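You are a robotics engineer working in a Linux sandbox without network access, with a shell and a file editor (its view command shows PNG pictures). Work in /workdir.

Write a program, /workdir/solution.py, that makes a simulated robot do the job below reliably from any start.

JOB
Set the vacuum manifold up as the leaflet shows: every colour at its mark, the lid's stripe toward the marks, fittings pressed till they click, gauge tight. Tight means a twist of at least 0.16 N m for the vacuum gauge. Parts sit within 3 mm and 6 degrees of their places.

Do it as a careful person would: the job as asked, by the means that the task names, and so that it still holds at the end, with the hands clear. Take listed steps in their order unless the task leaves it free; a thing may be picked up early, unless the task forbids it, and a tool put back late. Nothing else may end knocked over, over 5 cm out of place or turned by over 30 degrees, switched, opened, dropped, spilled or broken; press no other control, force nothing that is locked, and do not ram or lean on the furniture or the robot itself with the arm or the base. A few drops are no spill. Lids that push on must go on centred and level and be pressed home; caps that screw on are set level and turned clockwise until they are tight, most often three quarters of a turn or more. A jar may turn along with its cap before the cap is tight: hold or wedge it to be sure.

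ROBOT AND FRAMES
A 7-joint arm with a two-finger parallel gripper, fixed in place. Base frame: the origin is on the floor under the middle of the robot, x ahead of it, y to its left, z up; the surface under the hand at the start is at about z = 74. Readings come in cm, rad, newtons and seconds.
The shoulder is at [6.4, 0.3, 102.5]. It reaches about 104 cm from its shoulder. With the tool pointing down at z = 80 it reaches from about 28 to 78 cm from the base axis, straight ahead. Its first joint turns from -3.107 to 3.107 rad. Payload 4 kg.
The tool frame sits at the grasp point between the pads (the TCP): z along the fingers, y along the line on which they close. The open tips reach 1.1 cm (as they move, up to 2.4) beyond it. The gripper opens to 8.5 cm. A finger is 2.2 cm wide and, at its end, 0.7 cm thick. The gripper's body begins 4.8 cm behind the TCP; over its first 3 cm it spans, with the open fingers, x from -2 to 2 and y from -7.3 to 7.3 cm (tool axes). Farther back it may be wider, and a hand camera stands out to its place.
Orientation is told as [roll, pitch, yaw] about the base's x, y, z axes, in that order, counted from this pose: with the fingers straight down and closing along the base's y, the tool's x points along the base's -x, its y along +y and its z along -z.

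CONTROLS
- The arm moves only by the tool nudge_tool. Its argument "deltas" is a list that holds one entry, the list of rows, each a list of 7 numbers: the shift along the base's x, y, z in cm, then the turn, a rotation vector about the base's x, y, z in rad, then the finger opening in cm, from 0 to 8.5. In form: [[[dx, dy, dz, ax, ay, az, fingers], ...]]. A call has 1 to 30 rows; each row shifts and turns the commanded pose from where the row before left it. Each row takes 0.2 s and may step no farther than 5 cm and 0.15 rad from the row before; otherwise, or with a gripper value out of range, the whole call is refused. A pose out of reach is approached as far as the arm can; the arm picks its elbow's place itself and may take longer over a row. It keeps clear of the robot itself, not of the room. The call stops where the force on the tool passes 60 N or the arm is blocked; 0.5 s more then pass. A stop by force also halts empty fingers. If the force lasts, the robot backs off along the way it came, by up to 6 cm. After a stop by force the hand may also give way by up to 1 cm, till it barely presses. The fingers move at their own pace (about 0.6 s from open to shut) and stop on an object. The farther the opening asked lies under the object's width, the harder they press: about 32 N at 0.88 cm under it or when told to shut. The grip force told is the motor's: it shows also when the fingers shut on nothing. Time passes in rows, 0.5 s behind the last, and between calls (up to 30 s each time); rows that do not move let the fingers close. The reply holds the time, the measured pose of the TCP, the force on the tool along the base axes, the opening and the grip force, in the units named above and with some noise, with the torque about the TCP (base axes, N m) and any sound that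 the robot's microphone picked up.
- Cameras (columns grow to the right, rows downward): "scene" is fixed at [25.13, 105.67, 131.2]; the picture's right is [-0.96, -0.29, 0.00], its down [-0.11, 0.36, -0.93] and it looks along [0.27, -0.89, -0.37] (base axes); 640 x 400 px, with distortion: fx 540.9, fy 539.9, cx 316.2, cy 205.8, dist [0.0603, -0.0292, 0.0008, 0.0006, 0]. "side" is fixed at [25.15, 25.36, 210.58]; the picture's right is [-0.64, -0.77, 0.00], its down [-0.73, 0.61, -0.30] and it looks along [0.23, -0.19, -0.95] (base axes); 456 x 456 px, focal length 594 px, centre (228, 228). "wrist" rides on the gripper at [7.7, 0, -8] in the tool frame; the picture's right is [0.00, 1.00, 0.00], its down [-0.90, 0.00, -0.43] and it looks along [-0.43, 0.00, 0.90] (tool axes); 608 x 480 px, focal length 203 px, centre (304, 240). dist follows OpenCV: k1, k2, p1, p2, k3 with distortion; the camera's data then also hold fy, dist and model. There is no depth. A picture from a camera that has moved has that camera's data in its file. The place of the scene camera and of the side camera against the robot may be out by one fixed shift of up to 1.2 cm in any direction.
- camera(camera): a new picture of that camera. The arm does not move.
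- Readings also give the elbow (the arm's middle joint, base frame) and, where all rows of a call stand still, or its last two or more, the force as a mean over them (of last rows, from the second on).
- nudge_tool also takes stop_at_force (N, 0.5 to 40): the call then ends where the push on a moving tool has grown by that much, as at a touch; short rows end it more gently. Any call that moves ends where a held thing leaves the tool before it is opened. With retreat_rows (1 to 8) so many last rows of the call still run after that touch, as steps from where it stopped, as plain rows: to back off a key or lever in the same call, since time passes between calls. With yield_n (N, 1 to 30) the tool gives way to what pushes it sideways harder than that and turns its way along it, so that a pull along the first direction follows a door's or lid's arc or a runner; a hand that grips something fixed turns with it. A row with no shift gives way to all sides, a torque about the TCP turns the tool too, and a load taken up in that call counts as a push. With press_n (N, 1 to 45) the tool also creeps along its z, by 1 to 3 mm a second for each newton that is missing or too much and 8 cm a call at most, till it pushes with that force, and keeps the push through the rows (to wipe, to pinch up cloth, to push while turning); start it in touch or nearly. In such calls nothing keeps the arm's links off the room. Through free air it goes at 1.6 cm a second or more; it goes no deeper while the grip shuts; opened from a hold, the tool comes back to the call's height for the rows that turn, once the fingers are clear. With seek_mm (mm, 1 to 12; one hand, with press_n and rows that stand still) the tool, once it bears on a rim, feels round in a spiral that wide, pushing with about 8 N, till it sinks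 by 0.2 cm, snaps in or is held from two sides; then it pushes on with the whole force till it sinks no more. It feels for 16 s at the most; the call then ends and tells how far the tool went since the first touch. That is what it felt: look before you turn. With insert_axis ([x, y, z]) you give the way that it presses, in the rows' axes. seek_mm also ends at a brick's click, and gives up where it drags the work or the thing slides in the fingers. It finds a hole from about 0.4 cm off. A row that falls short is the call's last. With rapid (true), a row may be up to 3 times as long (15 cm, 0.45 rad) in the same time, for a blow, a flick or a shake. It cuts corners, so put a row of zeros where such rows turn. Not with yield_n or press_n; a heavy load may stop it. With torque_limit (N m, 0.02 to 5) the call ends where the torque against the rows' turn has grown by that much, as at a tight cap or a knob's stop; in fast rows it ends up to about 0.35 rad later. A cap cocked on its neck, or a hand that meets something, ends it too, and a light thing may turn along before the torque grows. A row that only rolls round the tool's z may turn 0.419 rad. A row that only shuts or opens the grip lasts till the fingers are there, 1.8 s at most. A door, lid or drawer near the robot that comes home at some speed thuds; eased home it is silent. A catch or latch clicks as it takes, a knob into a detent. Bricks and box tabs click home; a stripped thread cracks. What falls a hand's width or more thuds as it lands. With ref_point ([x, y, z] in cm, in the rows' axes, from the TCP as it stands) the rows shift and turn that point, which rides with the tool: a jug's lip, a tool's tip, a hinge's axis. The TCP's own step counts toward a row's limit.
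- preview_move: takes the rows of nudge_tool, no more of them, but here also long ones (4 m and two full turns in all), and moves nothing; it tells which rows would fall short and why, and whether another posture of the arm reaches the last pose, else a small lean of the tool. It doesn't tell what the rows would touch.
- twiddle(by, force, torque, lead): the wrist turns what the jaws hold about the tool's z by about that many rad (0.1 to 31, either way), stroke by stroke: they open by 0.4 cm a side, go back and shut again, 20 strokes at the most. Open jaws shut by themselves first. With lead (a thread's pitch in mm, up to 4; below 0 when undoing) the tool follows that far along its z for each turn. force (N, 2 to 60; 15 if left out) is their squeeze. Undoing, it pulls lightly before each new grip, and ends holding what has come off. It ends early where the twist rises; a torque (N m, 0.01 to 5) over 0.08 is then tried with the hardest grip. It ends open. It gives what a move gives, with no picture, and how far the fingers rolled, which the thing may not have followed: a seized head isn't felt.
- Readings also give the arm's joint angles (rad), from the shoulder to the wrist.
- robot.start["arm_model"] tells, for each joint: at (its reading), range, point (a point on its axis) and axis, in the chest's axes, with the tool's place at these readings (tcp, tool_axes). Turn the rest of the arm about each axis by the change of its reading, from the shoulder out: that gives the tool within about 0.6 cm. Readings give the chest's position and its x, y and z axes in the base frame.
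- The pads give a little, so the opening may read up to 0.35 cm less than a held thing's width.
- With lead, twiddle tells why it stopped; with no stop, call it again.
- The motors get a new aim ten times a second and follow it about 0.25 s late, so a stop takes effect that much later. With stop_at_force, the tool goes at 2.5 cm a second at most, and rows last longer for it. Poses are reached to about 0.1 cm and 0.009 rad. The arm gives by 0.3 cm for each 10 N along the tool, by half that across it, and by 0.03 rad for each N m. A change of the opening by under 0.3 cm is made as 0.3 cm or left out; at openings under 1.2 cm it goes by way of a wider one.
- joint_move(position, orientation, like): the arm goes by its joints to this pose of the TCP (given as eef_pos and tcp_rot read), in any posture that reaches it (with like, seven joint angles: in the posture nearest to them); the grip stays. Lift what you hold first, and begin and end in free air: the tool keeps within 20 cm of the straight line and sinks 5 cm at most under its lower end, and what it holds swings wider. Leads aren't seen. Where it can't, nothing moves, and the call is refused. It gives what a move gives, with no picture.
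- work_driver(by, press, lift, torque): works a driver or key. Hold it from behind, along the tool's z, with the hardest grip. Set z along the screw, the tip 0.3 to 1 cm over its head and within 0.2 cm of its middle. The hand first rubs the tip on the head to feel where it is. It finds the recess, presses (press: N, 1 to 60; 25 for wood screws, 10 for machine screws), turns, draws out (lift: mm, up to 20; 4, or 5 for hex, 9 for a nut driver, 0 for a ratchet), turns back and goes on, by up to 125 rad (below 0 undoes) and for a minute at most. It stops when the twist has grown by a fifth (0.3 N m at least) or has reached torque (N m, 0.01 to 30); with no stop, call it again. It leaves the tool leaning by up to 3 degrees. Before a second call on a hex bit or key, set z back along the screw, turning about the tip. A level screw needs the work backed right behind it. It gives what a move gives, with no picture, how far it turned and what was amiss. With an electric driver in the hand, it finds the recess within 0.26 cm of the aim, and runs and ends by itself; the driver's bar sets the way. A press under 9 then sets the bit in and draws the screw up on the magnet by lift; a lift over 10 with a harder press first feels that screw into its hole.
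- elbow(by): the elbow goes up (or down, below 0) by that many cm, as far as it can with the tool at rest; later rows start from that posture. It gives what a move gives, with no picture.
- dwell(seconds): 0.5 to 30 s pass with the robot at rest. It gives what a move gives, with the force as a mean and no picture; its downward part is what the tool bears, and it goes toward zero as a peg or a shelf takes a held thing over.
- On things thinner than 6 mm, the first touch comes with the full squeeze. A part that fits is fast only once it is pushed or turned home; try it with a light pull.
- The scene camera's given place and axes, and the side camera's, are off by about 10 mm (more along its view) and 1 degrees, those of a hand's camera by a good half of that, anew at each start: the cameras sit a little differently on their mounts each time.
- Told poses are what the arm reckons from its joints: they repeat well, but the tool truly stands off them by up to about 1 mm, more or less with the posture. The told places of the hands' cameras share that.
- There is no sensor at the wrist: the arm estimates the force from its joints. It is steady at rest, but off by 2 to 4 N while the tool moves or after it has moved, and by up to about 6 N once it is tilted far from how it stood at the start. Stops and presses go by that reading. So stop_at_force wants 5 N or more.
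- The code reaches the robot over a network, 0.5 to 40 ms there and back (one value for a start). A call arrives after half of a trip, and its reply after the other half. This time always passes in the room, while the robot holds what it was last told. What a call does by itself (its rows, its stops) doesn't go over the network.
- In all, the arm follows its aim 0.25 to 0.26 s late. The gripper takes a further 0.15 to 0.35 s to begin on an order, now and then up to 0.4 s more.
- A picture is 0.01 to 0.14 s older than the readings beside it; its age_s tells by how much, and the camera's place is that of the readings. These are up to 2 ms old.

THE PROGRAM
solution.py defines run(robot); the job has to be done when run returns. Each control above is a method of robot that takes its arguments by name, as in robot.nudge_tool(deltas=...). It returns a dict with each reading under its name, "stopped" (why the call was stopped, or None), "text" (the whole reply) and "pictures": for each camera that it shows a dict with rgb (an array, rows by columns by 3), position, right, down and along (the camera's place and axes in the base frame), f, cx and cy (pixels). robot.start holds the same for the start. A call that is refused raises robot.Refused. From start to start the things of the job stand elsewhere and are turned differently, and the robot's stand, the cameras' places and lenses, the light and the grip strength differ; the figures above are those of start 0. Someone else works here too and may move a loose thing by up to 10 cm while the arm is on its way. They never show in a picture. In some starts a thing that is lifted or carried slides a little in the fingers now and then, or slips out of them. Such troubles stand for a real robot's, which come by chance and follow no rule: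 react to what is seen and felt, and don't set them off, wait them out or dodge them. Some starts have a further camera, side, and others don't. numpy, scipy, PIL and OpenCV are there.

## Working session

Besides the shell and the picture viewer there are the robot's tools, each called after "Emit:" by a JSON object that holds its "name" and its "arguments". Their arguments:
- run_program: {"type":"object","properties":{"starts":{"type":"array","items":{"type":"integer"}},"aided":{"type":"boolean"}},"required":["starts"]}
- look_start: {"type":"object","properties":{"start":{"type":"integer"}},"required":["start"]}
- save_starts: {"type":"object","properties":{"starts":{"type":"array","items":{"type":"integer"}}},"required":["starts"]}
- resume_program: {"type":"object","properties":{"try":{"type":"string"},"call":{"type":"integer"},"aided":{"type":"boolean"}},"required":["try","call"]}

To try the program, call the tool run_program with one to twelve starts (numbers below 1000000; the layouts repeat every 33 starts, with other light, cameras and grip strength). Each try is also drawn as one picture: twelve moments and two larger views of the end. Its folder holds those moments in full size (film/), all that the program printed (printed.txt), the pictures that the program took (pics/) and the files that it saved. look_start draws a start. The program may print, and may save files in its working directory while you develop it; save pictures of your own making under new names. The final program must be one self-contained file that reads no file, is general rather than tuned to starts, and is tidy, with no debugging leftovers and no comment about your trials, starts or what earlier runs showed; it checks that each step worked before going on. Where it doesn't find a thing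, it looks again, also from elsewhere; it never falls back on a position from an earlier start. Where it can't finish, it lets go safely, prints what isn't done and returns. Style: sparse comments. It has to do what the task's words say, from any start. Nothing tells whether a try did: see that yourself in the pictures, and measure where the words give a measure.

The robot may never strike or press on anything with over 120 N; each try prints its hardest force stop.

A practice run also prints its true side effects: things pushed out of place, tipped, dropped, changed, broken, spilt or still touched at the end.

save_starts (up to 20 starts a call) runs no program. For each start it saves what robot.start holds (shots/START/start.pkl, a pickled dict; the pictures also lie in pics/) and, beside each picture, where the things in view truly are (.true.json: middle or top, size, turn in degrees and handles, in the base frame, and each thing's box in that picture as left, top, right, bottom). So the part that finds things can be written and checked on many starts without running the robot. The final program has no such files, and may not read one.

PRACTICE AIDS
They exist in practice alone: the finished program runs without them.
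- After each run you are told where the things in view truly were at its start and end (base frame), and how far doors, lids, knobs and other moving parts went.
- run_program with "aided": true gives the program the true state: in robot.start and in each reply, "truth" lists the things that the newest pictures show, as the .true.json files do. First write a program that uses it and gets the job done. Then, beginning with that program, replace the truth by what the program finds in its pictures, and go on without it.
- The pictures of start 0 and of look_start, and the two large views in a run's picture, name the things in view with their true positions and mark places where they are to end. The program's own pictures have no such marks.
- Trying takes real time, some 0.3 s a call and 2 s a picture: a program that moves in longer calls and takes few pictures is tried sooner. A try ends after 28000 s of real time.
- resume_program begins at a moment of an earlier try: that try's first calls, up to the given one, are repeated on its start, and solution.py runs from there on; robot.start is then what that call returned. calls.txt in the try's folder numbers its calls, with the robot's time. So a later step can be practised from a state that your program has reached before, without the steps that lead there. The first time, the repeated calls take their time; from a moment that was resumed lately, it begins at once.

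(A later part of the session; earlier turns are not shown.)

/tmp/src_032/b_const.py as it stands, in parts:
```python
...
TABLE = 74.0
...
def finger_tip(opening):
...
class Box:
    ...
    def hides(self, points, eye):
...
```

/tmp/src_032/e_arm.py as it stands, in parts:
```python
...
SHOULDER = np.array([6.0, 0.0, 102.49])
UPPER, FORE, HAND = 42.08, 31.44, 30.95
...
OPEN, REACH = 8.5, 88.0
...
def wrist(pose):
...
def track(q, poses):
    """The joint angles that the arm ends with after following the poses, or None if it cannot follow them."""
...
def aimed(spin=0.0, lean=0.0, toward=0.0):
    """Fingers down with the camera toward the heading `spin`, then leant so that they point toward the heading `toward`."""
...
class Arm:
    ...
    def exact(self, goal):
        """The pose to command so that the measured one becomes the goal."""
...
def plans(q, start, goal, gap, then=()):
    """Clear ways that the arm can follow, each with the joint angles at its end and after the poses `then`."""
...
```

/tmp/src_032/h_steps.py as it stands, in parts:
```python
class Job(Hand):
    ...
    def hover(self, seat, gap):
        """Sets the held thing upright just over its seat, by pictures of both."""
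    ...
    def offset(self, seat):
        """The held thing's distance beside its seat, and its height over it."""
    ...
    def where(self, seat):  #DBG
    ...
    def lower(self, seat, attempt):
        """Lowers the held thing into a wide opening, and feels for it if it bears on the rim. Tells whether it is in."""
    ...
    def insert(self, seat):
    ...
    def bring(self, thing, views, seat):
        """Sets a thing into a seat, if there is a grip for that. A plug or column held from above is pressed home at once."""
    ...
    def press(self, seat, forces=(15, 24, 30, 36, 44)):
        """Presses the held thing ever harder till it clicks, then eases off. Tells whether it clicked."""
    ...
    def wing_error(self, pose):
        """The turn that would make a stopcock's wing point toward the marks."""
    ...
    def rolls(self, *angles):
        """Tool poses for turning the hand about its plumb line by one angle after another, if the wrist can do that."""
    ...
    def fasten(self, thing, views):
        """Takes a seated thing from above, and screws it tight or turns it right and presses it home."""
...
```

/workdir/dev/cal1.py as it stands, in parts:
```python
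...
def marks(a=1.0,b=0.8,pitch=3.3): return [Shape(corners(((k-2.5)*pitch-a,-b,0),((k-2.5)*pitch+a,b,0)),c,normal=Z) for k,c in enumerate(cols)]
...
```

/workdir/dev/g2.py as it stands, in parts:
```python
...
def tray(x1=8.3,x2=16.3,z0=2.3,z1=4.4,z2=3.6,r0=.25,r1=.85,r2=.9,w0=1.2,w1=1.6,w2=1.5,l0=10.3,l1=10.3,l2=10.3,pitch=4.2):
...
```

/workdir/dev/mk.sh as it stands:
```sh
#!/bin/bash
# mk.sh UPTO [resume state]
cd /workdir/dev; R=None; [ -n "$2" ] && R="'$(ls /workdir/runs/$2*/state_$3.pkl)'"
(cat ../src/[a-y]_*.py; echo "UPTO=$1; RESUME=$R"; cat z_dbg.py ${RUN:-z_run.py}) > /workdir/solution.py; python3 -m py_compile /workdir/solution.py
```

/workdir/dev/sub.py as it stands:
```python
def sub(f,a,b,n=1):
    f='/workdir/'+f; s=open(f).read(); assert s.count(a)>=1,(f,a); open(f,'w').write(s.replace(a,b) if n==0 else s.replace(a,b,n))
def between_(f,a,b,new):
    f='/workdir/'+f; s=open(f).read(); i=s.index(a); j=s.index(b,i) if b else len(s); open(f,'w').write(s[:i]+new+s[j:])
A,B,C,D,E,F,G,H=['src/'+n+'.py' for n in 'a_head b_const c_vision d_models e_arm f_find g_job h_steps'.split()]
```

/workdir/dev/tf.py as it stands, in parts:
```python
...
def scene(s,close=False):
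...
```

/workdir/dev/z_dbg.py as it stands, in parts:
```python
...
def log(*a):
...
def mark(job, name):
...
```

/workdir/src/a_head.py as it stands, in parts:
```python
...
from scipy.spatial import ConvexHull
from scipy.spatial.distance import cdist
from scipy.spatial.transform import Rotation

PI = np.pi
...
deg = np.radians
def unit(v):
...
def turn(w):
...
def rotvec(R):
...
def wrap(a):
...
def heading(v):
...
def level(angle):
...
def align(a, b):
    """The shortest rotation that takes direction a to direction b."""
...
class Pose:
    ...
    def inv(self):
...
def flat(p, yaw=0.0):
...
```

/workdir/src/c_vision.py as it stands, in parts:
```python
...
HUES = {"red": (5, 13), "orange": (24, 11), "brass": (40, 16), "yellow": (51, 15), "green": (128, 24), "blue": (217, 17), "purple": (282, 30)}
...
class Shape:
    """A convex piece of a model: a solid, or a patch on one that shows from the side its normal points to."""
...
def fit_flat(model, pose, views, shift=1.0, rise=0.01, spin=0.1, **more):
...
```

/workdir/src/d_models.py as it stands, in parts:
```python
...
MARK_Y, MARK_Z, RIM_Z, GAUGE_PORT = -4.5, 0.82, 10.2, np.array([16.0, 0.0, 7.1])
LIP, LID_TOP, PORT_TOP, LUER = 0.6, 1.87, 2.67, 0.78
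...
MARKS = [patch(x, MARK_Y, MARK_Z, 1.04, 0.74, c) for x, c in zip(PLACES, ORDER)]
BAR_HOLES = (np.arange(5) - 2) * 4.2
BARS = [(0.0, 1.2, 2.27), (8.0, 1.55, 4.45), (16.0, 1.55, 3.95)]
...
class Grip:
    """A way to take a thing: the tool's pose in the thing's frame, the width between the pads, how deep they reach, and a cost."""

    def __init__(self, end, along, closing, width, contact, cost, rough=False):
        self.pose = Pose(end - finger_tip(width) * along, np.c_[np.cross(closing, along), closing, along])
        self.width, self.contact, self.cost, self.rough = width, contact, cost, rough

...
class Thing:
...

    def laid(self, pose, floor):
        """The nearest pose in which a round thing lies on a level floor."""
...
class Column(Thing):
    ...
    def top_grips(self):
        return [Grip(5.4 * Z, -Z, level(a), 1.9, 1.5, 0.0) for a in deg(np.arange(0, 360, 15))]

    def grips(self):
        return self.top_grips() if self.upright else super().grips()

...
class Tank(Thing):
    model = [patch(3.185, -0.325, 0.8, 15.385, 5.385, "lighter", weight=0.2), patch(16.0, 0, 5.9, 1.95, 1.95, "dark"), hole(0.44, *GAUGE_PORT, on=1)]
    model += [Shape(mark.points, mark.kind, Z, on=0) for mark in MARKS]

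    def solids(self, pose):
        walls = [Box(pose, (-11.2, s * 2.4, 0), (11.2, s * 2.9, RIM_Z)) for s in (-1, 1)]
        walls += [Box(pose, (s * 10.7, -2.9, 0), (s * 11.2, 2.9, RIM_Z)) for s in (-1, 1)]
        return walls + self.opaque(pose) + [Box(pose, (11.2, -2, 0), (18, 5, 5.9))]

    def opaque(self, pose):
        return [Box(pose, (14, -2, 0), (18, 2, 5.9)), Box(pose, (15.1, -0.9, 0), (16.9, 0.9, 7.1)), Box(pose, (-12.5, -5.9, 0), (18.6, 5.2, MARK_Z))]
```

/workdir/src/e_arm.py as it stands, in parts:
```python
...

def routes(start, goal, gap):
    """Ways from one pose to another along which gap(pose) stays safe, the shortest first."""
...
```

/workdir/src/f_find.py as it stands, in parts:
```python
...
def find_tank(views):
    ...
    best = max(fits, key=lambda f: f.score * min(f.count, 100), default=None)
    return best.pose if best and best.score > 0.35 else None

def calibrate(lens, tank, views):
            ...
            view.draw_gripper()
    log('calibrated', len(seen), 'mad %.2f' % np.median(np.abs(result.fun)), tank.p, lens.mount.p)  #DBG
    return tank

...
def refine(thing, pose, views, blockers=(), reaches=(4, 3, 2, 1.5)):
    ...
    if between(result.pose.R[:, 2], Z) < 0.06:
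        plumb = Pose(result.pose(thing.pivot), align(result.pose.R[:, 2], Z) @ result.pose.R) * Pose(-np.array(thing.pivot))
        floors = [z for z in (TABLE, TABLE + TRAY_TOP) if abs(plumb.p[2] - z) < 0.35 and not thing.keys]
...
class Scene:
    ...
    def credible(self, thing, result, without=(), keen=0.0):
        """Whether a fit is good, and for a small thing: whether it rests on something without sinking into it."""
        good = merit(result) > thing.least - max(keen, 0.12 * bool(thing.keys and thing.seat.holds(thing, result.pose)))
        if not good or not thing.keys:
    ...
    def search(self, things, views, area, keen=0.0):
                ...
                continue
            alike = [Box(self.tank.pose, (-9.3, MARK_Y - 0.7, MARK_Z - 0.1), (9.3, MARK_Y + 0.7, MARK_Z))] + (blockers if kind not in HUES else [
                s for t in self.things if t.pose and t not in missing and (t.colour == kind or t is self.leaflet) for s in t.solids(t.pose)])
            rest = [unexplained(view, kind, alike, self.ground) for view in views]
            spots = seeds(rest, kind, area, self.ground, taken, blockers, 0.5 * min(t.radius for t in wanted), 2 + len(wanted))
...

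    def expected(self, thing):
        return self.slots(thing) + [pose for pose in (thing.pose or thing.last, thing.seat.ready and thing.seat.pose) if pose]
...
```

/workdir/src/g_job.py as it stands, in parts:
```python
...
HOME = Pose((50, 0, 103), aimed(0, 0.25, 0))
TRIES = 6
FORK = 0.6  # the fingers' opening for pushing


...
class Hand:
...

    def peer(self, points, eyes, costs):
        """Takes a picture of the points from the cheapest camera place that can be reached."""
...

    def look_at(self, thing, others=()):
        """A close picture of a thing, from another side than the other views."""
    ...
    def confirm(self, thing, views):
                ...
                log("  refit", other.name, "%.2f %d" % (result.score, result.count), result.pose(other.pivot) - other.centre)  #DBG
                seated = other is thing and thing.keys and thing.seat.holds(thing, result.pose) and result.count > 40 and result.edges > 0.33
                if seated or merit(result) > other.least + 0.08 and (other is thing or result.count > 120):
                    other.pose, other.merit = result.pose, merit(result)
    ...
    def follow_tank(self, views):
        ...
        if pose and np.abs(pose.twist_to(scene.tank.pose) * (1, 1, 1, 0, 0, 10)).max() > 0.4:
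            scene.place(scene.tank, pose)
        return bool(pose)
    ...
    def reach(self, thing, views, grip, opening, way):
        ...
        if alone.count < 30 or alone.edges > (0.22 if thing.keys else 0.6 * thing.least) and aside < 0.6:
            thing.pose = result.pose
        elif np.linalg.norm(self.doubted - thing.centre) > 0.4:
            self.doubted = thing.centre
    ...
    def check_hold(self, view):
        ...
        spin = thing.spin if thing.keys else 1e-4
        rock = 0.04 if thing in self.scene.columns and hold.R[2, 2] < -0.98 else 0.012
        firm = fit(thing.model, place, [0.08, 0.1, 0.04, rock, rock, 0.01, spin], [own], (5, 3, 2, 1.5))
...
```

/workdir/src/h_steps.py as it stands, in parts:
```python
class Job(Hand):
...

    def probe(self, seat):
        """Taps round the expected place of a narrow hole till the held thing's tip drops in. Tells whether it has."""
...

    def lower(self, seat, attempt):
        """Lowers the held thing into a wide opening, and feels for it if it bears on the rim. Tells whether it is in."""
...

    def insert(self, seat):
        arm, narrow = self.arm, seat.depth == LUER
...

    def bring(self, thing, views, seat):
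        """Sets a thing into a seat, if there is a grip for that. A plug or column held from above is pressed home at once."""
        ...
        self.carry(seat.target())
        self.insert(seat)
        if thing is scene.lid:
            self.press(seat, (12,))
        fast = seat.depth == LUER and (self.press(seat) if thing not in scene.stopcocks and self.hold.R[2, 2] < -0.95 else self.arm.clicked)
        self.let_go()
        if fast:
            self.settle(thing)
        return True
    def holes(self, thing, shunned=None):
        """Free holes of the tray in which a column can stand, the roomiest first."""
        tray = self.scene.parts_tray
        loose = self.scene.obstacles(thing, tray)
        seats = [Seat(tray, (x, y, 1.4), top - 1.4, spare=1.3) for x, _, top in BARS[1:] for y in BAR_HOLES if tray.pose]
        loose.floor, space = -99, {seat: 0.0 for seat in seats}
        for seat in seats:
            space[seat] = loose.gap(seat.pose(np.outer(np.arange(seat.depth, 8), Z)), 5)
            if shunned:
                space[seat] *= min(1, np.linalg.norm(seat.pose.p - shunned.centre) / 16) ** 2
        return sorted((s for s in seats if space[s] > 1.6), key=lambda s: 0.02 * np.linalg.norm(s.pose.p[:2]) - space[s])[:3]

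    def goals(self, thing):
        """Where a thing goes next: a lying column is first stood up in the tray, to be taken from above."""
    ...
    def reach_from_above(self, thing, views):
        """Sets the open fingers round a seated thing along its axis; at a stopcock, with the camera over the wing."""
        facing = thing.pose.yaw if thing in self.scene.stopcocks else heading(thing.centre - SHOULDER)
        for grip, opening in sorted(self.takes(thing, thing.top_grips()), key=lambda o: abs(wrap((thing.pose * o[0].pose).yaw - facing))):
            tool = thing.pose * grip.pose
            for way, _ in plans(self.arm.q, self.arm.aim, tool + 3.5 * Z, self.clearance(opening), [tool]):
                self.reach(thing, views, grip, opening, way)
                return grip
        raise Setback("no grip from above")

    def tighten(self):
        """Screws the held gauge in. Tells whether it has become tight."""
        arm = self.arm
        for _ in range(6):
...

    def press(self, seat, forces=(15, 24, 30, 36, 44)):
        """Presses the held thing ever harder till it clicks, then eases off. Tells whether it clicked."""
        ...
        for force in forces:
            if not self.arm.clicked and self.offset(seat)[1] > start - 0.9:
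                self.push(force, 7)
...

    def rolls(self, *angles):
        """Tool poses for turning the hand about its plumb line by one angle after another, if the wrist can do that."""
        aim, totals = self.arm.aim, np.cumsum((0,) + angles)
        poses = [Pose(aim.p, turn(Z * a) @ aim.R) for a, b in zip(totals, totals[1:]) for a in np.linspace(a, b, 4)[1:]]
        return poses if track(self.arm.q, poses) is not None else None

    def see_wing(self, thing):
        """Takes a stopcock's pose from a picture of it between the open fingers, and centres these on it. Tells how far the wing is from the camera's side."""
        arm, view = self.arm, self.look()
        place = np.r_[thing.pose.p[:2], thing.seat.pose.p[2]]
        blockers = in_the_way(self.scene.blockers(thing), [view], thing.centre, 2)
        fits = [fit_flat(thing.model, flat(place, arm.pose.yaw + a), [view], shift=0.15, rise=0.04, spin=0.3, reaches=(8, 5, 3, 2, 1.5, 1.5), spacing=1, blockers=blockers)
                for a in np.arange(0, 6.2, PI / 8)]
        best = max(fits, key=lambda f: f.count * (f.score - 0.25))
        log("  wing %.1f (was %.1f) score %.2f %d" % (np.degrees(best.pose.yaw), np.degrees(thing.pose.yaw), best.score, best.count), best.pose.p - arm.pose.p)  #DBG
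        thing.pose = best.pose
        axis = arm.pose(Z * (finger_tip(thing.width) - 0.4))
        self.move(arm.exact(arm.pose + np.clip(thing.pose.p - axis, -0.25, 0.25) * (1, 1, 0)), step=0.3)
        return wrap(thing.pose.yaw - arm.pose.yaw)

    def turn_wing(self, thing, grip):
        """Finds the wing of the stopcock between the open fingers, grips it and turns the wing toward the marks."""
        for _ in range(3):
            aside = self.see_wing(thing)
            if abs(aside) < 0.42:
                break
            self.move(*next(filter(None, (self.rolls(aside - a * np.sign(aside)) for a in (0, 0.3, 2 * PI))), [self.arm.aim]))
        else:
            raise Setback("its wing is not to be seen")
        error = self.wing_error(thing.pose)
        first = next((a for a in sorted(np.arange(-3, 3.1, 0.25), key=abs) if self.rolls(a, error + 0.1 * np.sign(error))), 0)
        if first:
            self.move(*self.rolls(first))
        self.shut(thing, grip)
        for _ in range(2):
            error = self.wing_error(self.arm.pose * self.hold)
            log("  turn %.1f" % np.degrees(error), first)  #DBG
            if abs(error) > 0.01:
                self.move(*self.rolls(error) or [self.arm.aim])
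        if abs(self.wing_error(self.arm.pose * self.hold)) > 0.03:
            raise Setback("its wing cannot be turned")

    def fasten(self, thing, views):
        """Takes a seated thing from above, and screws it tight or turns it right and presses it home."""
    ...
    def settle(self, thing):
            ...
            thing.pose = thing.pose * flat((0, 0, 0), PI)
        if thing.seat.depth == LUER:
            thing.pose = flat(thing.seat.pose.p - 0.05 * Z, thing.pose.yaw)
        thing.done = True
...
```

```bash
cd /workdir; grep -h -B1 -A4 "pressed 15" runs/032_start2/log.txt runs/032_start22/log.txt runs/032_start4/log.txt | grep -E "tap|pressed|eased|HEARD" | cut -c1-120 | head -90
```

```text
 358   661   pressed 15 [-0.06  0.05 -0.02] tilt [-0.4 -0.4] F [ 0.5 -0.2 14.7]
 359   663   HEARD snap
 359   663   pressed 24 [-0.1   0.18 -0.15] tilt [-0.7 -0.5] F [-0.7  0.3 24.1]
 414   738   pressed 15 [ 0.16  0.12 -0.04] tilt [-0.5 -0.2] F [-0.3  0.9 14.4]
 415   739   HEARD snap
 415   739   pressed 24 [ 0.12  0.28 -0.21] tilt [-0.8 -0.2] F [-1.4  0.6 24.3]
 460   801   pressed 15 [-0.03  0.04  0.09] tilt [-0.2 -0. ] F [-2.8  0.8 14.1]
 461   803   HEARD snap
 461   803   pressed 24 [-0.03  0.05 -0.05] tilt [-0.5 -0.1] F [-6.   0.3 23.4]
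 534   918   pressed 15 [-0.03  0.12 -0.03] tilt [-0.5 -0.2] F [-0.6 -0.4 15.6]
 535   920   HEARD snap
 535   920   pressed 24 [-0.07  0.18 -0.2 ] tilt [-0.9 -0.2] F [-0.8 -0.2 22.9]
 609  1054   pressed 15 [ 0.05  0.05 -0.  ] tilt [-0.2  0. ] F [ 2.6  0.6 14.5]
 610  1056   HEARD snap
 610  1056   pressed 24 [ 0.03  0.14 -0.17] tilt [-0.6 -0. ] F [ 1.9 -1.1 23.8]
 663  1129   pressed 15 [ 0.17 -0.01 -0.03] tilt [-0.6  0. ] F [-0.7  0.5 15.1]
 664  1131   HEARD snap
 664  1131   pressed 24 [ 0.16  0.05 -0.17] tilt [-0.9  0. ] F [ 0.3  0.3 23.6]
 699  1175   pressed 15 [-0.07 -0.08  0.17] tilt [-0.9 -0.1] F [-0.4  0.6 15.2]
 700  1177   HEARD snap
 700  1177   pressed 24 [-0.26 -0.14  0.11] tilt [-1.5 -0.2] F [-1.4  0.8 24.3]
 768  1271   pressed 15 [0.07 0.18 0.09] tilt [-0.4  0. ] F [-1.5  1.2 14.5]
 769  1273   eased [0.08 0.2  0.09] tilt [-0.4  0. ] F [2.6 2.7 3.9]
 830  1365   pressed 15 [-0.07  0.03  0.17] tilt [-0.3 -0.4] F [ 2.8  0.5 13.8]
 831  1367   HEARD snap
 831  1367   pressed 24 [-0.22 -0.11  0.06] tilt [-0.6 -0.6] F [-1.2  0.7 23.5]
 891  1447   pressed 15 [-0.09  0.06  0.06] tilt [-0.4  0.2] F [-1.5  0.1 15.2]
 892  1449   HEARD snap
 892  1449   pressed 24 [-0.25  0.04 -0.05] tilt [-1.   0.3] F [ 1.1  0.8 23.1]
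 981  1579   pressed 15 [0.05 0.22 0.16] tilt [-0.3 -0.4] F [-0.9  1.4 14.3]
 982  1581   HEARD snap
 982  1581   pressed 24 [-0.07  0.1   0.07] tilt [-0.8 -0.3] F [-1.7  0.6 23.9]
 417   800   pressed 15 [-0.1   0.14 -0.03] tilt [-0.5 -0.1] F [-2.   0.  14.9]
 418   802   HEARD snap
 418   802   pressed 24 [-0.09  0.23 -0.22] tilt [-0.8 -0.3] F [-3.2  1.3 23.3]
 463   873   pressed 15 [ 0.22 -0.19  0.09] tilt [-0.4 -0.4] F [-5.9  1.3 13.9]
 464   875   pressed 24 [ 0.16  0.06 -0.14] tilt [-1.2 -0.6] F [-2.6  2.4 22.7]
 465   877   pressed 30 [ 0.22  0.06 -0.45] tilt [-1.4 -0.5] F [-5.9  2.  29.6]
 644  1179   pressed 15 [-0.03  0.14 -0.04] tilt [-0.7 -0.6] F [-1.8  1.9 14.7]
 645  1181   HEARD snap
 645  1181   pressed 24 [-0.04  0.25 -0.24] tilt [-1.  -0.5] F [-4.   0.1 24.7]
 719  1292   pressed 15 [ 0.06  0.33 -0.08] tilt [-0.6 -0.3] F [-2.6  2.7 14.6]
 720  1294   HEARD snap
 720  1294   pressed 24 [ 0.07  0.43 -0.24] tilt [-1.  -0.2] F [-4.4  1.9 23.2]
 813  1433   pressed 15 [ 0.05  0.11 -0.04] tilt [ 0. -0.] F [-4.9  3.3 15.1]
 814  1435   HEARD snap
 814  1435   pressed 24 [ 0.04  0.09 -0.14] tilt [-0.1  0. ] F [-6.6  4.4 23.8]
 869  1542   pressed 15 [-0.04  0.37 -0.05] tilt [-0.6 -0.1] F [-2.4  0.9 14.6]
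 870  1544   pressed 24 [-0.01  0.48 -0.15] tilt [-1.  0.] F [-3.  -0.8 23.6]
 871  1546   HEARD snap
1212  2048   pressed 15 [ 0.14 -0.03 -0.15] tilt [-0.8  0.3] F [-3.7  0.7 15.7]
1213  2050   eased [ 0.16 -0.04 -0.15] tilt [-0.6  0.2] F [-0.4  0.9  2.8]
1269  2127   pressed 15 [-0.02  0.01 -0.01] tilt [-0.9  0.3] F [-1.9  1.9 14.4]
1270  2129   eased [ 0.01 -0.   -0.01] tilt [-0.7  0.2] F [1.5 0.8 2.9]
1352  2247   pressed 15 [-0.07  0.46 -0.13] tilt [-1.   0.5] F [-1.1  0.2 14.6]
1353  2249   pressed 24 [-0.27  0.53 -0.26] tilt [-1.4  0.6] F [-2.1  0.1 23.1]
1354  2251   pressed 30 [-0.25  0.4  -1.06] tilt [-1.3  0.5] F [-2.3  1.7 28.4]
1518  2526   pressed 15 [ 0.   -0.16 -0.13] tilt [-1.  -0.2] F [-3.5  0.6 14.6]
1519  2528   eased [ 0.01 -0.14 -0.13] tilt [-0.9 -0.2] F [-0.7  1.   3.3]
1908  3151   pressed 15 [-0.09 -0.19 -0.13] tilt [-0.8 -0. ] F [-0.9 -0.8 14.1]
1909  3153   eased [ 0.07 -0.22 -0.12] tilt [-0.6 -0.2] F [2.8 0.3 2.6]
 366   692   pressed 15 [-0.02  0.04 -0.04] tilt [-0.5  0. ] F [-3.1 -0.3 15.4]
 367   694   HEARD snap
 367   694   pressed 24 [-0.03  0.01 -0.14] tilt [-0.7 -0.1] F [-5.4 -1.7 24.5]
 589  1048   pressed 15 [-0.27  0.11 -0.03] tilt [-0.6 -0.2] F [-2.9 -0.7 15.1]
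 590  1050   HEARD snap
 590  1050   pressed 24 [-0.27  0.13 -0.21] tilt [-0.9 -0.3] F [-3.  -0.5 22.9]
 667  1178   pressed 15 [ 0.01  0.1  -0.02] tilt [-0.6  0.1] F [-1.8  0.9 14.9]
 668  1179   HEARD snap
 668  1179   pressed 24 [-0.01  0.14 -0.14] tilt [-0.8  0.1] F [-2.9  0.3 23.8]
 738  1284   pressed 15 [-0.04  0.02 -0.02] tilt [-0.2 -0.2] F [ 1.7 -0.4 15. ]
 739  1286   HEARD snap
 739  1286   pressed 24 [-0.03  0.12 -0.17] tilt [-0.5 -0.3] F [ 0.5 -0.2 23.6]
 887  1570   pressed 15 [-0.05  0.1   0.03] tilt [-5.5  0.8] F [-1.2  0.1 13.9]
 888  1572   HEARD snap
 888  1572   pressed 24 [-0.02  0.12 -0.11] tilt [-5.9  0.7] F [-5.2 -1.1 23.2]
1159  1975   pressed 15 [-0.35  0.14  0.04] tilt [0.  0.1] F [-1.8 -0.3 14.8]
1160  1977   pressed 24 [-0.57  0.2   0.04] tilt [-0.7  0.1] F [-0.9  0.5 25. ]
1161  1979   pressed 30 [-0.7   0.23 -0.06] tilt [-1.   0.2] F [ 0.7  0.3 29.2]
1280  2167   pressed 15 [-0.01  0.1   0.1 ] tilt [-0.5 -0.1] F [-1.4  0.5 14.5]
1281  2169   HEARD snap
1281  2169   pressed 24 [-0.22  0.15 -0.  ] tilt [-1. -0.] F [-2.3  0.6 24.3]
1354  2290   pressed 15 [-0.07 -0.19 -0.05] tilt [-0.7 -0.3] F [-2.5  1.5 15. ]
1355  2292   eased [-0.04 -0.2  -0.05] tilt [-0.5 -0.4] F [0.3 1.7 3.1]
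1431  2402   pressed 15 [-0.37 -0.25  0.07] tilt [-0.6 -0. ] F [-2.8 -0.4 14.1]
1432  2404   pressed 24 [-0.57 -0.36  0.06] tilt [-1.1 -0.2] F [-2.9  0.4 24.4]
1433  2406   pressed 30 [-0.73 -0.43  0.05] tilt [-1.5 -0.3] F [-2.1  0.6 29.8]
1540  2596   pressed 15 [-0.39  0.04  0.01] tilt [-0.3 -0.1] F [-1.4 -0.6 14. ]
1541  2598   pressed 24 [-0.73  0.06 -0.04] tilt [-1. -0.] F [-2.4 -1.1 23.9]
1542  2600   pressed 30 [-0.95  0.01 -0.03] tilt [-1.5 -0.1] F [-0.9 -1.1 30.2]
```

```bash
cd /workdir/dev; cat > /tmp/simprobe.py <<'E'
import numpy as np, cv2
def ramp(x, lo, hi): return np.clip((x - lo) / (hi - lo), 0, 1)
def lattice(*axes): return np.stack(np.meshgrid(*axes, indexing="ij"), -1)
spots = lattice(*[np.arange(-0.88, 0.89, 0.04)] * 2)
rng=np.random.default_rng(0)
def run(true, ratio, cap=0.1, edge=0.68, N=22):
    prior = (4 + (spots[...,0] / 0.14) ** 2 + (spots[...,1] / 0.09) ** 2) ** -3.0
    taps=[]; goal=np.zeros(2); checking=False
    for k in range(N):
        touch=goal+rng.normal(size=2)*0.015
        d=np.linalg.norm(touch-true); drop=d<cap or d>edge
        taps.append((touch,drop))
        chance=prior.copy()
        for t,dr in taps:
            dd=np.linalg.norm(spots-t,axis=-1); ins,out=ramp(dd,0.15,0.06),ramp(dd,0.58,0.78)
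            chance*=0.02+(ins+out if dr else 1-ins-out)
        a,b=(chance*ins).sum(),(chance*out).sum()
        if drop and a>ratio*b: return k+1,d<cap
        peak=lambda m: spots[np.unravel_index(cv2.GaussianBlur(m,(0,0),1.5).argmax(),m.shape)]
        if drop and a>b and not checking:
            u=touch-peak(chance*out); goal=touch+0.3*u/np.linalg.norm(u); checking=True
        else: goal=peak(chance); checking=False
    return N,None
for ratio in (10,25,50):
  for s in (0.06,0.12,0.25,0.4):
    r=[run(rng.normal(size=2)*(s,max(0.05,s*0.4)),ratio) for _ in range(400)]
    print(ratio,s,'taps %.1f'%np.mean([x[0] for x in r]),'ok',sum(x[1]==True for x in r),'false',sum(x[1]==False for x in r),'none',sum(x[1] is None for x in r))
E
python3 /tmp/simprobe.py
```

```text
10 0.06 taps 1.6 ok 400 false 0 none 0
10 0.12 taps 2.6 ok 400 false 0 none 0
10 0.25 taps 6.4 ok 370 false 19 none 11
10 0.4 taps 8.2 ok 306 false 83 none 11
25 0.06 taps 1.7 ok 400 false 0 none 0
25 0.12 taps 3.0 ok 400 false 0 none 0
25 0.25 taps 8.1 ok 379 false 8 none 13
25 0.4 taps 9.7 ok 319 false 49 none 32
50 0.06 taps 3.5 ok 400 false 0 none 0
50 0.12 taps 4.2 ok 400 false 0 none 0
50 0.25 taps 8.5 ok 388 false 1 none 11
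50 0.4 taps 11.3 ok 333 false 16 none 51
```

```bash
cd /workdir/dev; cp -r ../src /tmp/src_034b; python3 - <<'E'
from sub import *
between_(H,'    def probe(self, seat):','    def lower(self','''    def tap(self, seat, goal):
        """Brings the held thing's tip down at a point till it touches. Tells where it came to rest, counted from the seat."""
        arm = self.arm
        now = arm.pose * self.hold
        if np.linalg.norm((goal - now.p)[:2]) > 0.03:
            raised = arm.pose + max(0.4, LUER + 0.4 - self.offset(seat)[1]) * Z
            over = raised + (goal - now.p) * (1, 1, 0)
            self.move(arm.exact(raised), arm.exact(over), step=0.4)
            self.move(arm.exact(over))
        arm.move(arm.aim + -(self.offset(seat)[1] + 0.45) * Z, step=0.12, stop_at_force=5)
        log("  tap", self.where(seat), bool(arm.stopped))  #DBG
        return (arm.pose * self.hold).p - seat.pose.p

    def probe(self, seat):
        """Taps round the expected place of a narrow hole till the held thing's tip drops in, and not off the rim's outer edge. Tells whether it has."""
        spots = lattice(*[np.arange(-0.88, 0.89, 0.04)] * 2, [0])[:, :, 0]
        sight = unit((self.arm.pose(self.lens.mount.p) - seat.pose.p) * (1, 1, 0))
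        expected = (4 + (spots @ sight / 0.14) ** 2 + (spots @ np.cross(Z, sight) / 0.09) ** 2) ** -3

        def likeliest(chance):
            return spots[np.unravel_index(cv2.GaussianBlur(chance, (0, 0), 1.5).argmax(), chance.shape)]

        touches, goal, testing = [], (self.arm.pose * self.hold).p, False
        for _ in range(22):
            touches.append(self.tap(seat, goal))
            rim, chance = max(LUER - 0.1, *(touch[2] for touch in touches)), expected
            for touch in touches:
                distance, sunk = np.linalg.norm((spots - touch)[..., :2], axis=2), touch[2] < rim - 0.42
                inside, outside = ramp(distance, 0.15, 0.06), ramp(distance, 0.58, 0.78)
                chance = chance * (0.02 + (inside + outside if sunk else 1 - inside - outside))
            odds = sunk * (touch[2] > -0.33) * (chance * inside).sum() / (chance * outside).sum()
            if odds > 30:
                return True
            testing = odds > 1 and not testing
            goal = seat.pose.p + (touch + 0.3 * unit((touch - likeliest(chance * outside)) * (1, 1, 0)) if testing else likeliest(chance))
        return False

''')
between_(H,'    def insert(self, seat):','    def bring(self','''    def insert(self, seat, pressing):
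        """Works the held thing into its seat, and if asked presses it till it clicks."""
        arm, narrow = self.arm, seat.depth == LUER
        for attempt in range(3 if narrow else 4):
            self.hover(seat, 0.45)
            self.idle = arm.force
            log("  over", self.where(seat))  #DBG
            if (self.probe(seat) if narrow else self.lower(seat, attempt)) and (not pressing or self.press(seat, PRESSES[:2 + attempt])):
                return
            self.move(arm.aim + (seat.depth + 0.8 - self.offset(seat)[1]) * Z, step=0.4, stop_at_force=20)
        raise Setback("it does not go in")

''')
sub(H,'''        self.insert(seat)
        if thing is scene.lid:
            self.press(seat, (12,))
        fast = seat.depth == LUER and (self.press(seat) if thing not in scene.stopcocks and self.hold.R[2, 2] < -0.95 else self.arm.clicked)
        self.let_go()
        if fast:
''','''        self.insert(seat, seat.depth == LUER and thing not in scene.stopcocks and (self.hold.R[2, 2] < -0.95 or self.grip.by_rim))
        if thing is scene.lid:
            self.press(seat, (12,))
        fast = seat.depth == LUER and self.arm.clicked and thing not in scene.stopcocks
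        self.let_go()
        if fast:
''')
sub(H,'def press(self, seat, forces=(15, 24, 30, 36, 44)):','def press(self, seat, forces=PRESSES):')
sub(H,'> start - 0.9:','> start - 0.7:')
sub(G,'TRIES = 6\n','TRIES = 6\nPRESSES = (15, 24, 30, 36, 44)\n')
sub(H,'''        if thing.seat.depth == LUER:
            thing.pose = flat''','''        if thing is self.scene.lid:
            thing.pose = thing.seat.pose
        if thing.seat.depth == LUER:
            thing.pose = flat''')
# tank stays on the table
sub(F,'''    return best.pose if best and best.score > 0.35 else None''','''    return best.pose if best and best.score > 0.35 else None''')
sub(F,'''lens.mount.p)  #DBG
    return tank''','''lens.mount.p)  #DBG
    return tank + (TABLE - tank.p[2]) * Z''')
sub(G,'''            scene.place(scene.tank, pose)''','''            scene.place(scene.tank, pose + (TABLE - pose.p[2]) * Z)''')
# holes
between_(H,'        seats = [Seat(tray, (x, y, 1.4)','    def goals','''        seats = [Seat(tray, (x, y, 1.4), top - 1.4, spare=1.3) for x, _, top in BARS[1:] for y in BAR_HOLES if tray.pose]
        loose.floor, space = -99, {}
        for seat in seats:
            space[seat] = loose.gap(seat.pose(np.outer(np.arange(seat.depth, 8), Z)), 5)
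            if shunned:
                space[seat] *= min(1, np.linalg.norm(seat.pose.p - shunned.centre) / 16) ** 2
        return sorted((s for s in seats if space[s] > 1.6), key=lambda s: (s.point[0], 0.02 * np.linalg.norm(s.pose.p[:2]) - space[s]))[:5]

''')
sub(H,'Free holes of the tray in which a column can stand, the roomiest first.',"Free holes of the tray in which a column can stand: the narrow ones first, and of these the roomiest.")
# grips
sub(D,'''cost, rough=False):
        self.pose''','''cost, rough=False, by_rim=False):
        self.pose''')
sub(D,'self.width, self.contact, self.cost, self.rough = width, contact, cost, rough','self.width, self.contact, self.cost, self.rough, self.by_rim = width, contact, cost, rough, by_rim')
sub(D,'''        return [Grip(5.4 * Z, -Z, level(a), 1.9, 1.5, 0.0) for a in deg(np.arange(0, 360, 15))]

    def grips(self):
        return self.top_grips() if self.upright else super().grips()''','''        ways = [(turn(level(a) * lean) @ -Z, level(a), abs(lean)) for lean in deg([0, 10, -10, 20, -20]) for a in deg(np.arange(0, 360, 15))]
        return [Grip(6.9 * Z + 1.5 * along, along, closing, 1.9, 1.5, 6 * lean, by_rim=True) for along, closing, lean in ways]

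    def grips(self):
        return self.top_grips() if self.upright else super().grips()''')
sub(G,'rock = 0.04 if thing in self.scene.columns and hold.R[2, 2] < -0.98 else 0.012','rock = 0.04 if self.grip.by_rim else 0.012')
sub(E,'''def routes(start''','''def eased(pose):
    """The pose, leant away from the base by up to four degrees if it takes that to be in reach."""
    for lean in deg(np.arange(0, 4.1, 0.5)):
        leant = pose * Pose(1.7 * Z, turn(level(heading(pose.p - SHOULDER) - PI / 2) @ pose.R * lean)) * Pose(-1.7 * Z)
        if np.linalg.norm(wrist(leant)) < 71.9 and np.linalg.norm(wrist(leant + 3.5 * Z)) < 72.6:
            break
    return leant


def routes(start''')
between_(H,'''        facing = thing.pose.yaw if thing in''','''        raise Setback("no grip from above")''','''        facing = thing.pose.yaw if thing in self.scene.stopcocks else heading(thing.centre - SHOULDER)
        thing.pose, grips = thing.plumb(thing.pose), thing.top_grips()
        for grip in grips:
            grip.pose = thing.pose.inv() * eased(thing.pose * grip.pose)
            grip.cost += 2 * abs(wrap((thing.pose * grip.pose).yaw - facing))
        for grip, opening in self.takes(thing, grips):
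            tool = thing.pose * grip.pose
            for way, _ in plans(self.arm.q, self.arm.aim, tool + 3.5 * Z, self.clearance(opening), [tool]):
                self.reach(thing, views, grip, opening, way)
                return grip
''')
sub(D,'''    def laid(self, pose, floor):''','''    def plumb(self, pose):
        """The nearest pose in which the thing stands upright."""
        return Pose(pose(self.pivot), align(pose.R[:, 2], Z) @ pose.R) * Pose(-np.array(self.pivot))

    def laid(self, pose, floor):''')
sub(F,'plumb = Pose(result.pose(thing.pivot), align(result.pose.R[:, 2], Z) @ result.pose.R) * Pose(-np.array(thing.pivot))','plumb = thing.plumb(result.pose)')
sub(G,'''            thing.pose = result.pose
        elif np.linalg.norm(self.doubted''','''            thing.pose = thing.plumb(result.pose) if before.R[2, 2] > 0.9999 and result.pose.R[2, 2] > 0.99 else result.pose
        elif np.linalg.norm(self.doubted''')
# wings
between_(H,'    def rolls(self','    def fasten(self','''    def rolls(self, *angles):
        """Tool poses for turning the hand about its axis by one angle after another, if the wrist can do that."""
        totals = np.cumsum((0,) + angles)
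        poses = [self.arm.aim * flat((0, 0, 0), -a) for a, b in zip(totals, totals[1:]) for a in np.linspace(a, b, 4)[1:]]
        return poses if track(self.arm.q, poses) is not None else None

    def see_wing(self, thing, yaws):
        """The pose of a stopcock between the fingers, from a picture."""
        view, place = self.look(), np.r_[thing.pose.p[:2], thing.seat.pose.p[2]]
        blockers = in_the_way(self.scene.blockers(thing), [view], thing.centre, 2)
        fits = [fit_flat(thing.model, flat(place, yaw), [view], shift=0.15, rise=0.04, spin=0.3, reaches=(8, 5, 3, 2, 1.5, 1.5), spacing=1, blockers=blockers)
                for yaw in yaws]
        best = max(fits, key=lambda f: f.count * (f.score - 0.25))
        log("  wing %.1f (was %.1f) score %.2f %d" % (np.degrees(best.pose.yaw), np.degrees(yaws[0]), best.score, best.count), best.pose.p - self.arm.pose.p)  #DBG
        return best.pose

    def centre_on(self, thing):
        """Sets the open fingers evenly round a stopcock's head, a little above its wing."""
        shift = np.r_[thing.pose.p[:2], thing.seat.pose.p[2] + thing.lows[0] + 0.2] - self.arm.pose(Z * finger_tip(thing.width))
        self.move(self.arm.exact(self.arm.pose + np.clip(shift, -0.3, 0.3)), step=0.3)

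    def turn_wing(self, thing, grip):
        """Finds the wing of the stopcock between the open fingers, grips it and turns the wing toward the marks."""
        arm = self.arm
        for _ in range(3):
            thing.pose = self.see_wing(thing, thing.pose.yaw + np.arange(16) * PI / 8)
            self.centre_on(thing)
            aside = wrap(thing.pose.yaw - arm.pose.yaw)
            if abs(aside) < 0.42:
                break
            self.move(*next(filter(None, (self.rolls(aside - a * np.sign(aside)) for a in (0, 0.3, 2 * PI))), [arm.aim]))
        else:
            raise Setback("its wing is not to be seen")
        error = self.wing_error(thing.pose)
        first = next((a for a in sorted(np.arange(-3, 3.1, 0.125), key=abs) if self.rolls(a, error + 0.1 * np.sign(error))), 0)
        if first:
            self.move(*self.rolls(first))
            thing.pose = flat(self.see_wing(thing, [thing.pose.yaw]).p, thing.pose.yaw)
            self.centre_on(thing)
        self.shut(thing, grip)
        for stroke in range(3):
            now = arm.pose * self.hold
            if stroke == 1 and abs(wrap(now.yaw - arm.pose.yaw)) < 0.55:
                self.hold *= flat((0, 0, 0), 0.7 * wrap(self.see_wing(thing, now.yaw + np.array([0, -0.2, 0.2])).yaw - now.yaw))
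            error = self.wing_error(arm.pose * self.hold)
            log("  turn %.1f" % np.degrees(error), first)  #DBG
            if abs(error) > 0.01:
                self.move(*self.rolls(error) or [arm.aim])
        if abs(self.wing_error(arm.pose * self.hold)) > 0.04:
            raise Setback("its wing cannot be turned")

''')
# peer
between_(G,'    def peer(self','    def look_at(self','''    def lookouts(self, points, eyes, costs):
        """Clear tool poses that show the points from one of the camera places `eyes`, the cheapest first."""
        outward = heading(points.mean(0) - SHOULDER)
        turns = np.array([self.arm.aim.R] + [aimed(outward + deg(spin), deg(lean), outward) for lean in (0, 15, 30, 45) for spin in range(-150, 151, 30)])
        rays = np.einsum("rji,epj->erpi", turns @ self.lens.mount.R, points[None] - eyes[:, None])
        u, v = np.moveaxis(rays[..., :2] / np.maximum(rays[..., 2:], 0.1), -1, 0)
        hidden = (np.abs(u) > 1.3) | (v < -1.05) | (v > 0.12)
        for solid in self.held.opaque(self.hold) if self.held else ():
            hidden |= solid.hides(self.lens.mount(rays), self.lens.mount.p)
        places = eyes[:, None] - turns @ self.lens.mount.p
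        reach = np.linalg.norm(places - HAND * turns[:, :, 2] - SHOULDER, axis=2)
        cost = np.add.outer(costs, [0.25 * np.linalg.norm(rotvec(R @ self.arm.aim.R.T)) + 0.4 * (1 + R[2, 2]) for R in turns])
        cost += 4 * hidden.mean(2) + 0.3 * np.hypot(u.mean(2), v.mean(2) + 0.35) + 99 * (np.abs(reach - 49) > 22)
        gap = self.clearance(self.width, thing=self.held, hold=self.hold) if self.held else self.clearance(OPEN, 5.0, 1.0)
        poses = (Pose(places[e, r], turns[r]) for e, r in zip(*np.unravel_index(np.argsort(cost, None)[:400], cost.shape)) if cost[e, r] < 90)
        return (pose for pose in poses if gap(pose) > 1.0)

    def peer(self, points, eyes, costs):
        """Takes a picture of the points from the cheapest camera place that can be reached, or else from farther off."""
        if not self.held:
            self.set_fingers(OPEN)
        middle = points.mean(0)
        for stretch in (1, 1.1, 1.5):
            if any(self.go(pose, easy=not self.held) for pose in islice(self.lookouts(points, middle + (eyes - middle) * stretch, costs), 12)):
                return self.look()
            if not self.held:
                self.rest()
        raise Setback("no place to look from")

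''')
# masks
sub(F,'''            alike = [Box(self.tank.pose, (-9.3, MARK_Y - 0.7, MARK_Z - 0.1), (9.3, MARK_Y + 0.7, MARK_Z))] + (blockers if kind not in HUES else [
                s for t in self.things if t.pose and t not in missing and (t.colour == kind or t is self.leaflet) for s in t.solids(t.pose)])
''','''            alike = self.tank.flats(kind) + (blockers if kind not in HUES else [
                s for t in self.things if t.pose and t not in missing and (t.colour == kind or t is self.leaflet) for s in t.solids(t.pose)])
''')
sub(D,'''        return walls + self.opaque(pose) + [Box(pose, (11.2, -2, 0), (18, 5, 5.9))]

    def opaque(self, pose):
        return [Box(pose, (14, -2, 0), (18, 2, 5.9)), Box(pose, (15.1, -0.9, 0), (16.9, 0.9, 7.1)), Box(pose, (-12.5, -5.9, 0), (18.6, 5.2, MARK_Z))]
''','''        return walls + self.opaque(pose) + [Box(pose, (11.2, -2, 0), (18, 5, 5.9)), Box(pose, *self.plate)]

    def opaque(self, pose):
        return [Box(pose, (14, -2, 0), (18, 2, 5.9)), Box(pose, (15.1, -0.9, 0), (16.9, 0.9, 7.1))]

    def flats(self, kind):
        """The mark of a colour, or else the whole base plate."""
        return [Box(self.pose, mark.points.min(0), mark.points.max(0)) for mark in MARKS if mark.kind == kind] or [Box(self.pose, *self.plate)]
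''')
sub(D,'''    model += [Shape(mark.points, mark.kind, Z, on=0) for mark in MARKS]
''','''    model += [Shape(mark.points, mark.kind, Z, on=0) for mark in MARKS]
    plate = (-12.5, -5.9, 0), (18.6, 5.2, MARK_Z)
''')
sub(G,'''                seated = other is thing and thing.keys and thing.seat.holds(thing, result.pose) and result.count > 40 and result.edges > 0.33
                if seated or merit''','''                placed = other is thing and thing.keys and result.count > 40 and (
                    result.edges > 0.33 and thing.seat.holds(thing, result.pose) or result.edges > 0.45 and scene.slotted(thing, result.pose))
                if placed or merit''')
sub(F,'''    def expected(self, thing):''','''    def slotted(self, thing, pose):
        return pose.R[2, 2] > 0.97 and any(np.linalg.norm(pose(thing.pivot) - slot(thing.pivot)) < 0.5 for slot in self.slots(thing))

    def expected(self, thing):''')
sub(F,'''0.12 * bool(thing.keys and thing.seat.holds(thing, result.pose)))''','''0.12 * bool(thing.keys and thing.seat.holds(thing, result.pose)))''')
sub(A,'from scipy.spatial.distance import cdist\n','')
E
./mk.sh 123456; cat reg.sh; cat sv.py | head -50
```

```text
#!/bin/bash
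(python3 sv.py 026_start{4,5,7,9} > /tmp/r1.txt 2>&1) & 
python3 tf.py c 0 2 12 15 22 25 28 31 > /tmp/r2.txt 2>&1; wait; cat /tmp/r1.txt /tmp/r2.txt | cut -c1-200
from rl import *
from tf import report
import time,resource,lib
def survey(run,extra=()):
    r=Run(run); n=[k for k,d in enumerate(r.S) if d['calls']<=min(int(f.split('_')[-1][:-4]) for f in glob.glob(r.d+'/state_*.pkl'))]
    vs=[r.view(k) for k in n]; j=r.job(n[-1]); sc=j.scene
    for t in sc.things[1:]: t.pose=None
    t0=time.time(); sc.search(sc.things[1:],vs,j.area(),keen=0.08)
    print(run,'%.0fs'%(time.time()-t0),report(sc,int(run.split('start')[1])),resource.getrusage(0).ru_maxrss//1024,'MB')
    return r,j,vs
if __name__=='__main__':
    for a in sys.argv[1:]: survey(a)
```

```bash
cd /workdir/dev; python3 - <<'E'
from sub import *
sub(H,'grip.cost += 2 * abs','grip.cost += 10 * abs')
E
./mk.sh 123456; sed -i 's/things\[1:\]/things[2:]/g' sv.py; grep -n "things\[" tf.py; cat lib.py | head -40; cat rl.py | head -50; cat ../tr.py | head -20
```

```text
12:    for th in sc.things[2:]:
22:    sc=Scene(); sc.tank.pose=T; sc.ground=Ground(W); sc.search(sc.things[1:],W,area)
import sys,glob,pickle,os
sys.path.insert(0,'/workdir')
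_ns={}
for _f in sorted(glob.glob('/workdir/src/[a-y]_*.py')):
    exec(compile(open(_f).read(),_f,'exec'),globals())
from mont import mont
np.set_printoptions(precision=3,suppress=True,linewidth=200)
def draw(view,items,centre=None,half=40,zoom=5,blockers=()):
    im=np.clip(view.rgb*255,0,255).astype(np.uint8)[:,:,::-1]
    if centre is None: c=view.centre; 
    else: c=view.project(centre)[0]
    hx,hy=(half,half) if np.isscalar(half) else half
    M=np.array([[zoom,0,zoom*(hx-c[0])],[0,zoom,zoom*(hy-c[1])]],float)
    im=cv2.warpAffine(im,M,(int(2*hx*zoom),int(2*hy*zoom)),flags=cv2.INTER_CUBIC)
    for model,pose in items:
        P,uv,n,o=outline(model,pose,view,1.5,blockers)
        for u in uv@M[:,:2].T+M[:,2]: cv2.circle(im,(int(round(u[0])),int(round(u[1]))),1 if zoom>2 else 0,(255,0,255),-1)
    return im
from scipy.optimize import least_squares
def hull_dist(view,pts,uv):
    a=view.project(pts)[0]; o=cv2.convexHull(a.astype(np.float32),returnPoints=False).ravel(); a=a[o]
    s=np.roll(a,-1,0)-a; n=np.c_[s[:,1],-s[:,0]]/(np.linalg.norm(s,axis=1)[:,None]+1e-9)
    return (uv@n.T-(a*n).sum(1)).max(1)
def measure(fn,par,inst,sig=(1,1,1,.1,.1,.3),reaches=(5,3,2,2),blockers=(),psig=0.3,quiet=False):
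    """inst: list of [pose, views, extra kwargs]"""
    names=list(par); p=np.array([par[k] for k in names],float); p0=p.copy(); sig=np.array(sig,float)
    poses=[i[0] for i in inst]
    for reach in reaches:
        obs=[]
        for j,i in enumerate(inst):
            m=fn(**dict(zip(names,p)),**(i[2] if len(i)>2 else {}))
            for v in i[1]:
                P,uv,n,o=outline(m,poses[j],v,1.5,blockers)
                if not len(uv): continue
                off,s=find_edges(m,v,uv,n,o,reach); k=s>0.4
                obs.append((j,v,(uv+n*off[:,None])[k],o[k]))
        def res(x):
            out=[(x[:len(p)]-p0)/psig]; ms=[fn(**dict(zip(names,x[:len(p)])),**(i[2] if len(i)>2 else {})) for i in inst]
            T=[poses[j].moved(x[len(p)+6*j:len(p)+6*j+6]) for j in range(len(inst))]
            for j in range(len(inst)): out.append(x[len(p)+6*j:len(p)+6*j+6]/sig)
from lib import *
import json
exec(compile(open('/workdir/dev/z_dbg.py').read().split('_look =')[0].replace('def log(','def _log('),'dbg','exec'),globals())
np.set_printoptions(precision=2,suppress=True,linewidth=200)
def log(*a): print(*a)
import lib
class Run:
    """offline access to a run: r.job(k) restores the state at view k; r.view(k)"""
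    def __init__(s,name):
        s.d=glob.glob(f'/workdir/runs/{name}')[0]; s.S=pickle.load(open(s.d+'/views.pkl','rb'))
        s.files=sorted(glob.glob(s.d+'/pics/*_wrist.png'),key=lambda f:int(os.path.basename(f).split('_')[0]))[-len(s.S):]
        st=sorted(glob.glob(s.d+'/state_*.pkl')); s.ground=pickle.load(open(st[0],'rb'))[1] if st else None
        s.lens=Lens(); s.lens.mount=Pose(*s.S[-1]['mount']); s.lens.table=s.S[-1]['table']
    def view(s,k):
        j=json.load(open(s.files[k][:-4]+'.json')); j['rgb']=cv2.imread(s.files[k])[:,:,::-1]
        v=View(j,s.S[k]['opening'],s.lens); v.tool=v.tool.moved(s.S[k].get('offset',np.zeros(6))); return v
    def job(s,k=-1,st=None):
        d=s.S[k] if st is None else pickle.load(open(s.d+f'/state_{st}.pkl','rb'))[0]
        j=Job.__new__(Job); j.lens=Lens(); j.held=j.hold=None; j.failed=[]; j.scene=Scene(); j.arm=Arm.__new__(Arm); restore(j,d,s.ground)
        j.arm.q=d['q']; j.arm.opening=d['opening']; j.arm.pose=j.arm.aim
        j.held=next((t for t in j.scene.things if t.name==d['held']),None); j.hold=d['hold'] and Pose(*d['hold']); j.width=d['opening']
        return j
    def draw(s,k,centre=None,half=(130,100),zoom=2,st=None):
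        v=s.view(k); j=s.job(k if st is None else st); it=[(t.model,v.tool*j.hold if t is j.held else t.pose) for t in j.scene.things if t.pose and t.model]
        if isinstance(centre,str): t=[t for t in j.scene.things if t.name==centre][0]; centre=v.tool(j.hold(t.pivot)) if t is j.held else t.centre
        if centre is None: centre=v.tool((0,0,2))
        im=draw(v,it,centre,half,zoom); cv2.putText(im,str(k),(4,18),0,0.6,(0,0,255),2); return im
def T(j,name): return [t for t in j.scene.things if t.name==name][0]
if __name__=='__main__':
    # rl.py RUN cols zoom half centre|- views...
    r=Run(sys.argv[1]); z=float(sys.argv[3]); h=int(sys.argv[4]); c=None if sys.argv[5]=='-' else sys.argv[5]
    mont([r.draw(int(k.split(':')[0]),c,(h,int(h*.8)),z,int(k.split(':')[1]) if ':' in k else None) for k in sys.argv[6:]],int(sys.argv[2]),'/workdir/v/a.png')
import json
def truth(s):
    T={}
    for c in ['scene','wrist','side']:
        try:
            for t in json.load(open(f'/workdir/shots/{s}/pics/000_{c}.true.json'))['things']: T[t['name']]=t
        except Exception as e: pass
    return T
```

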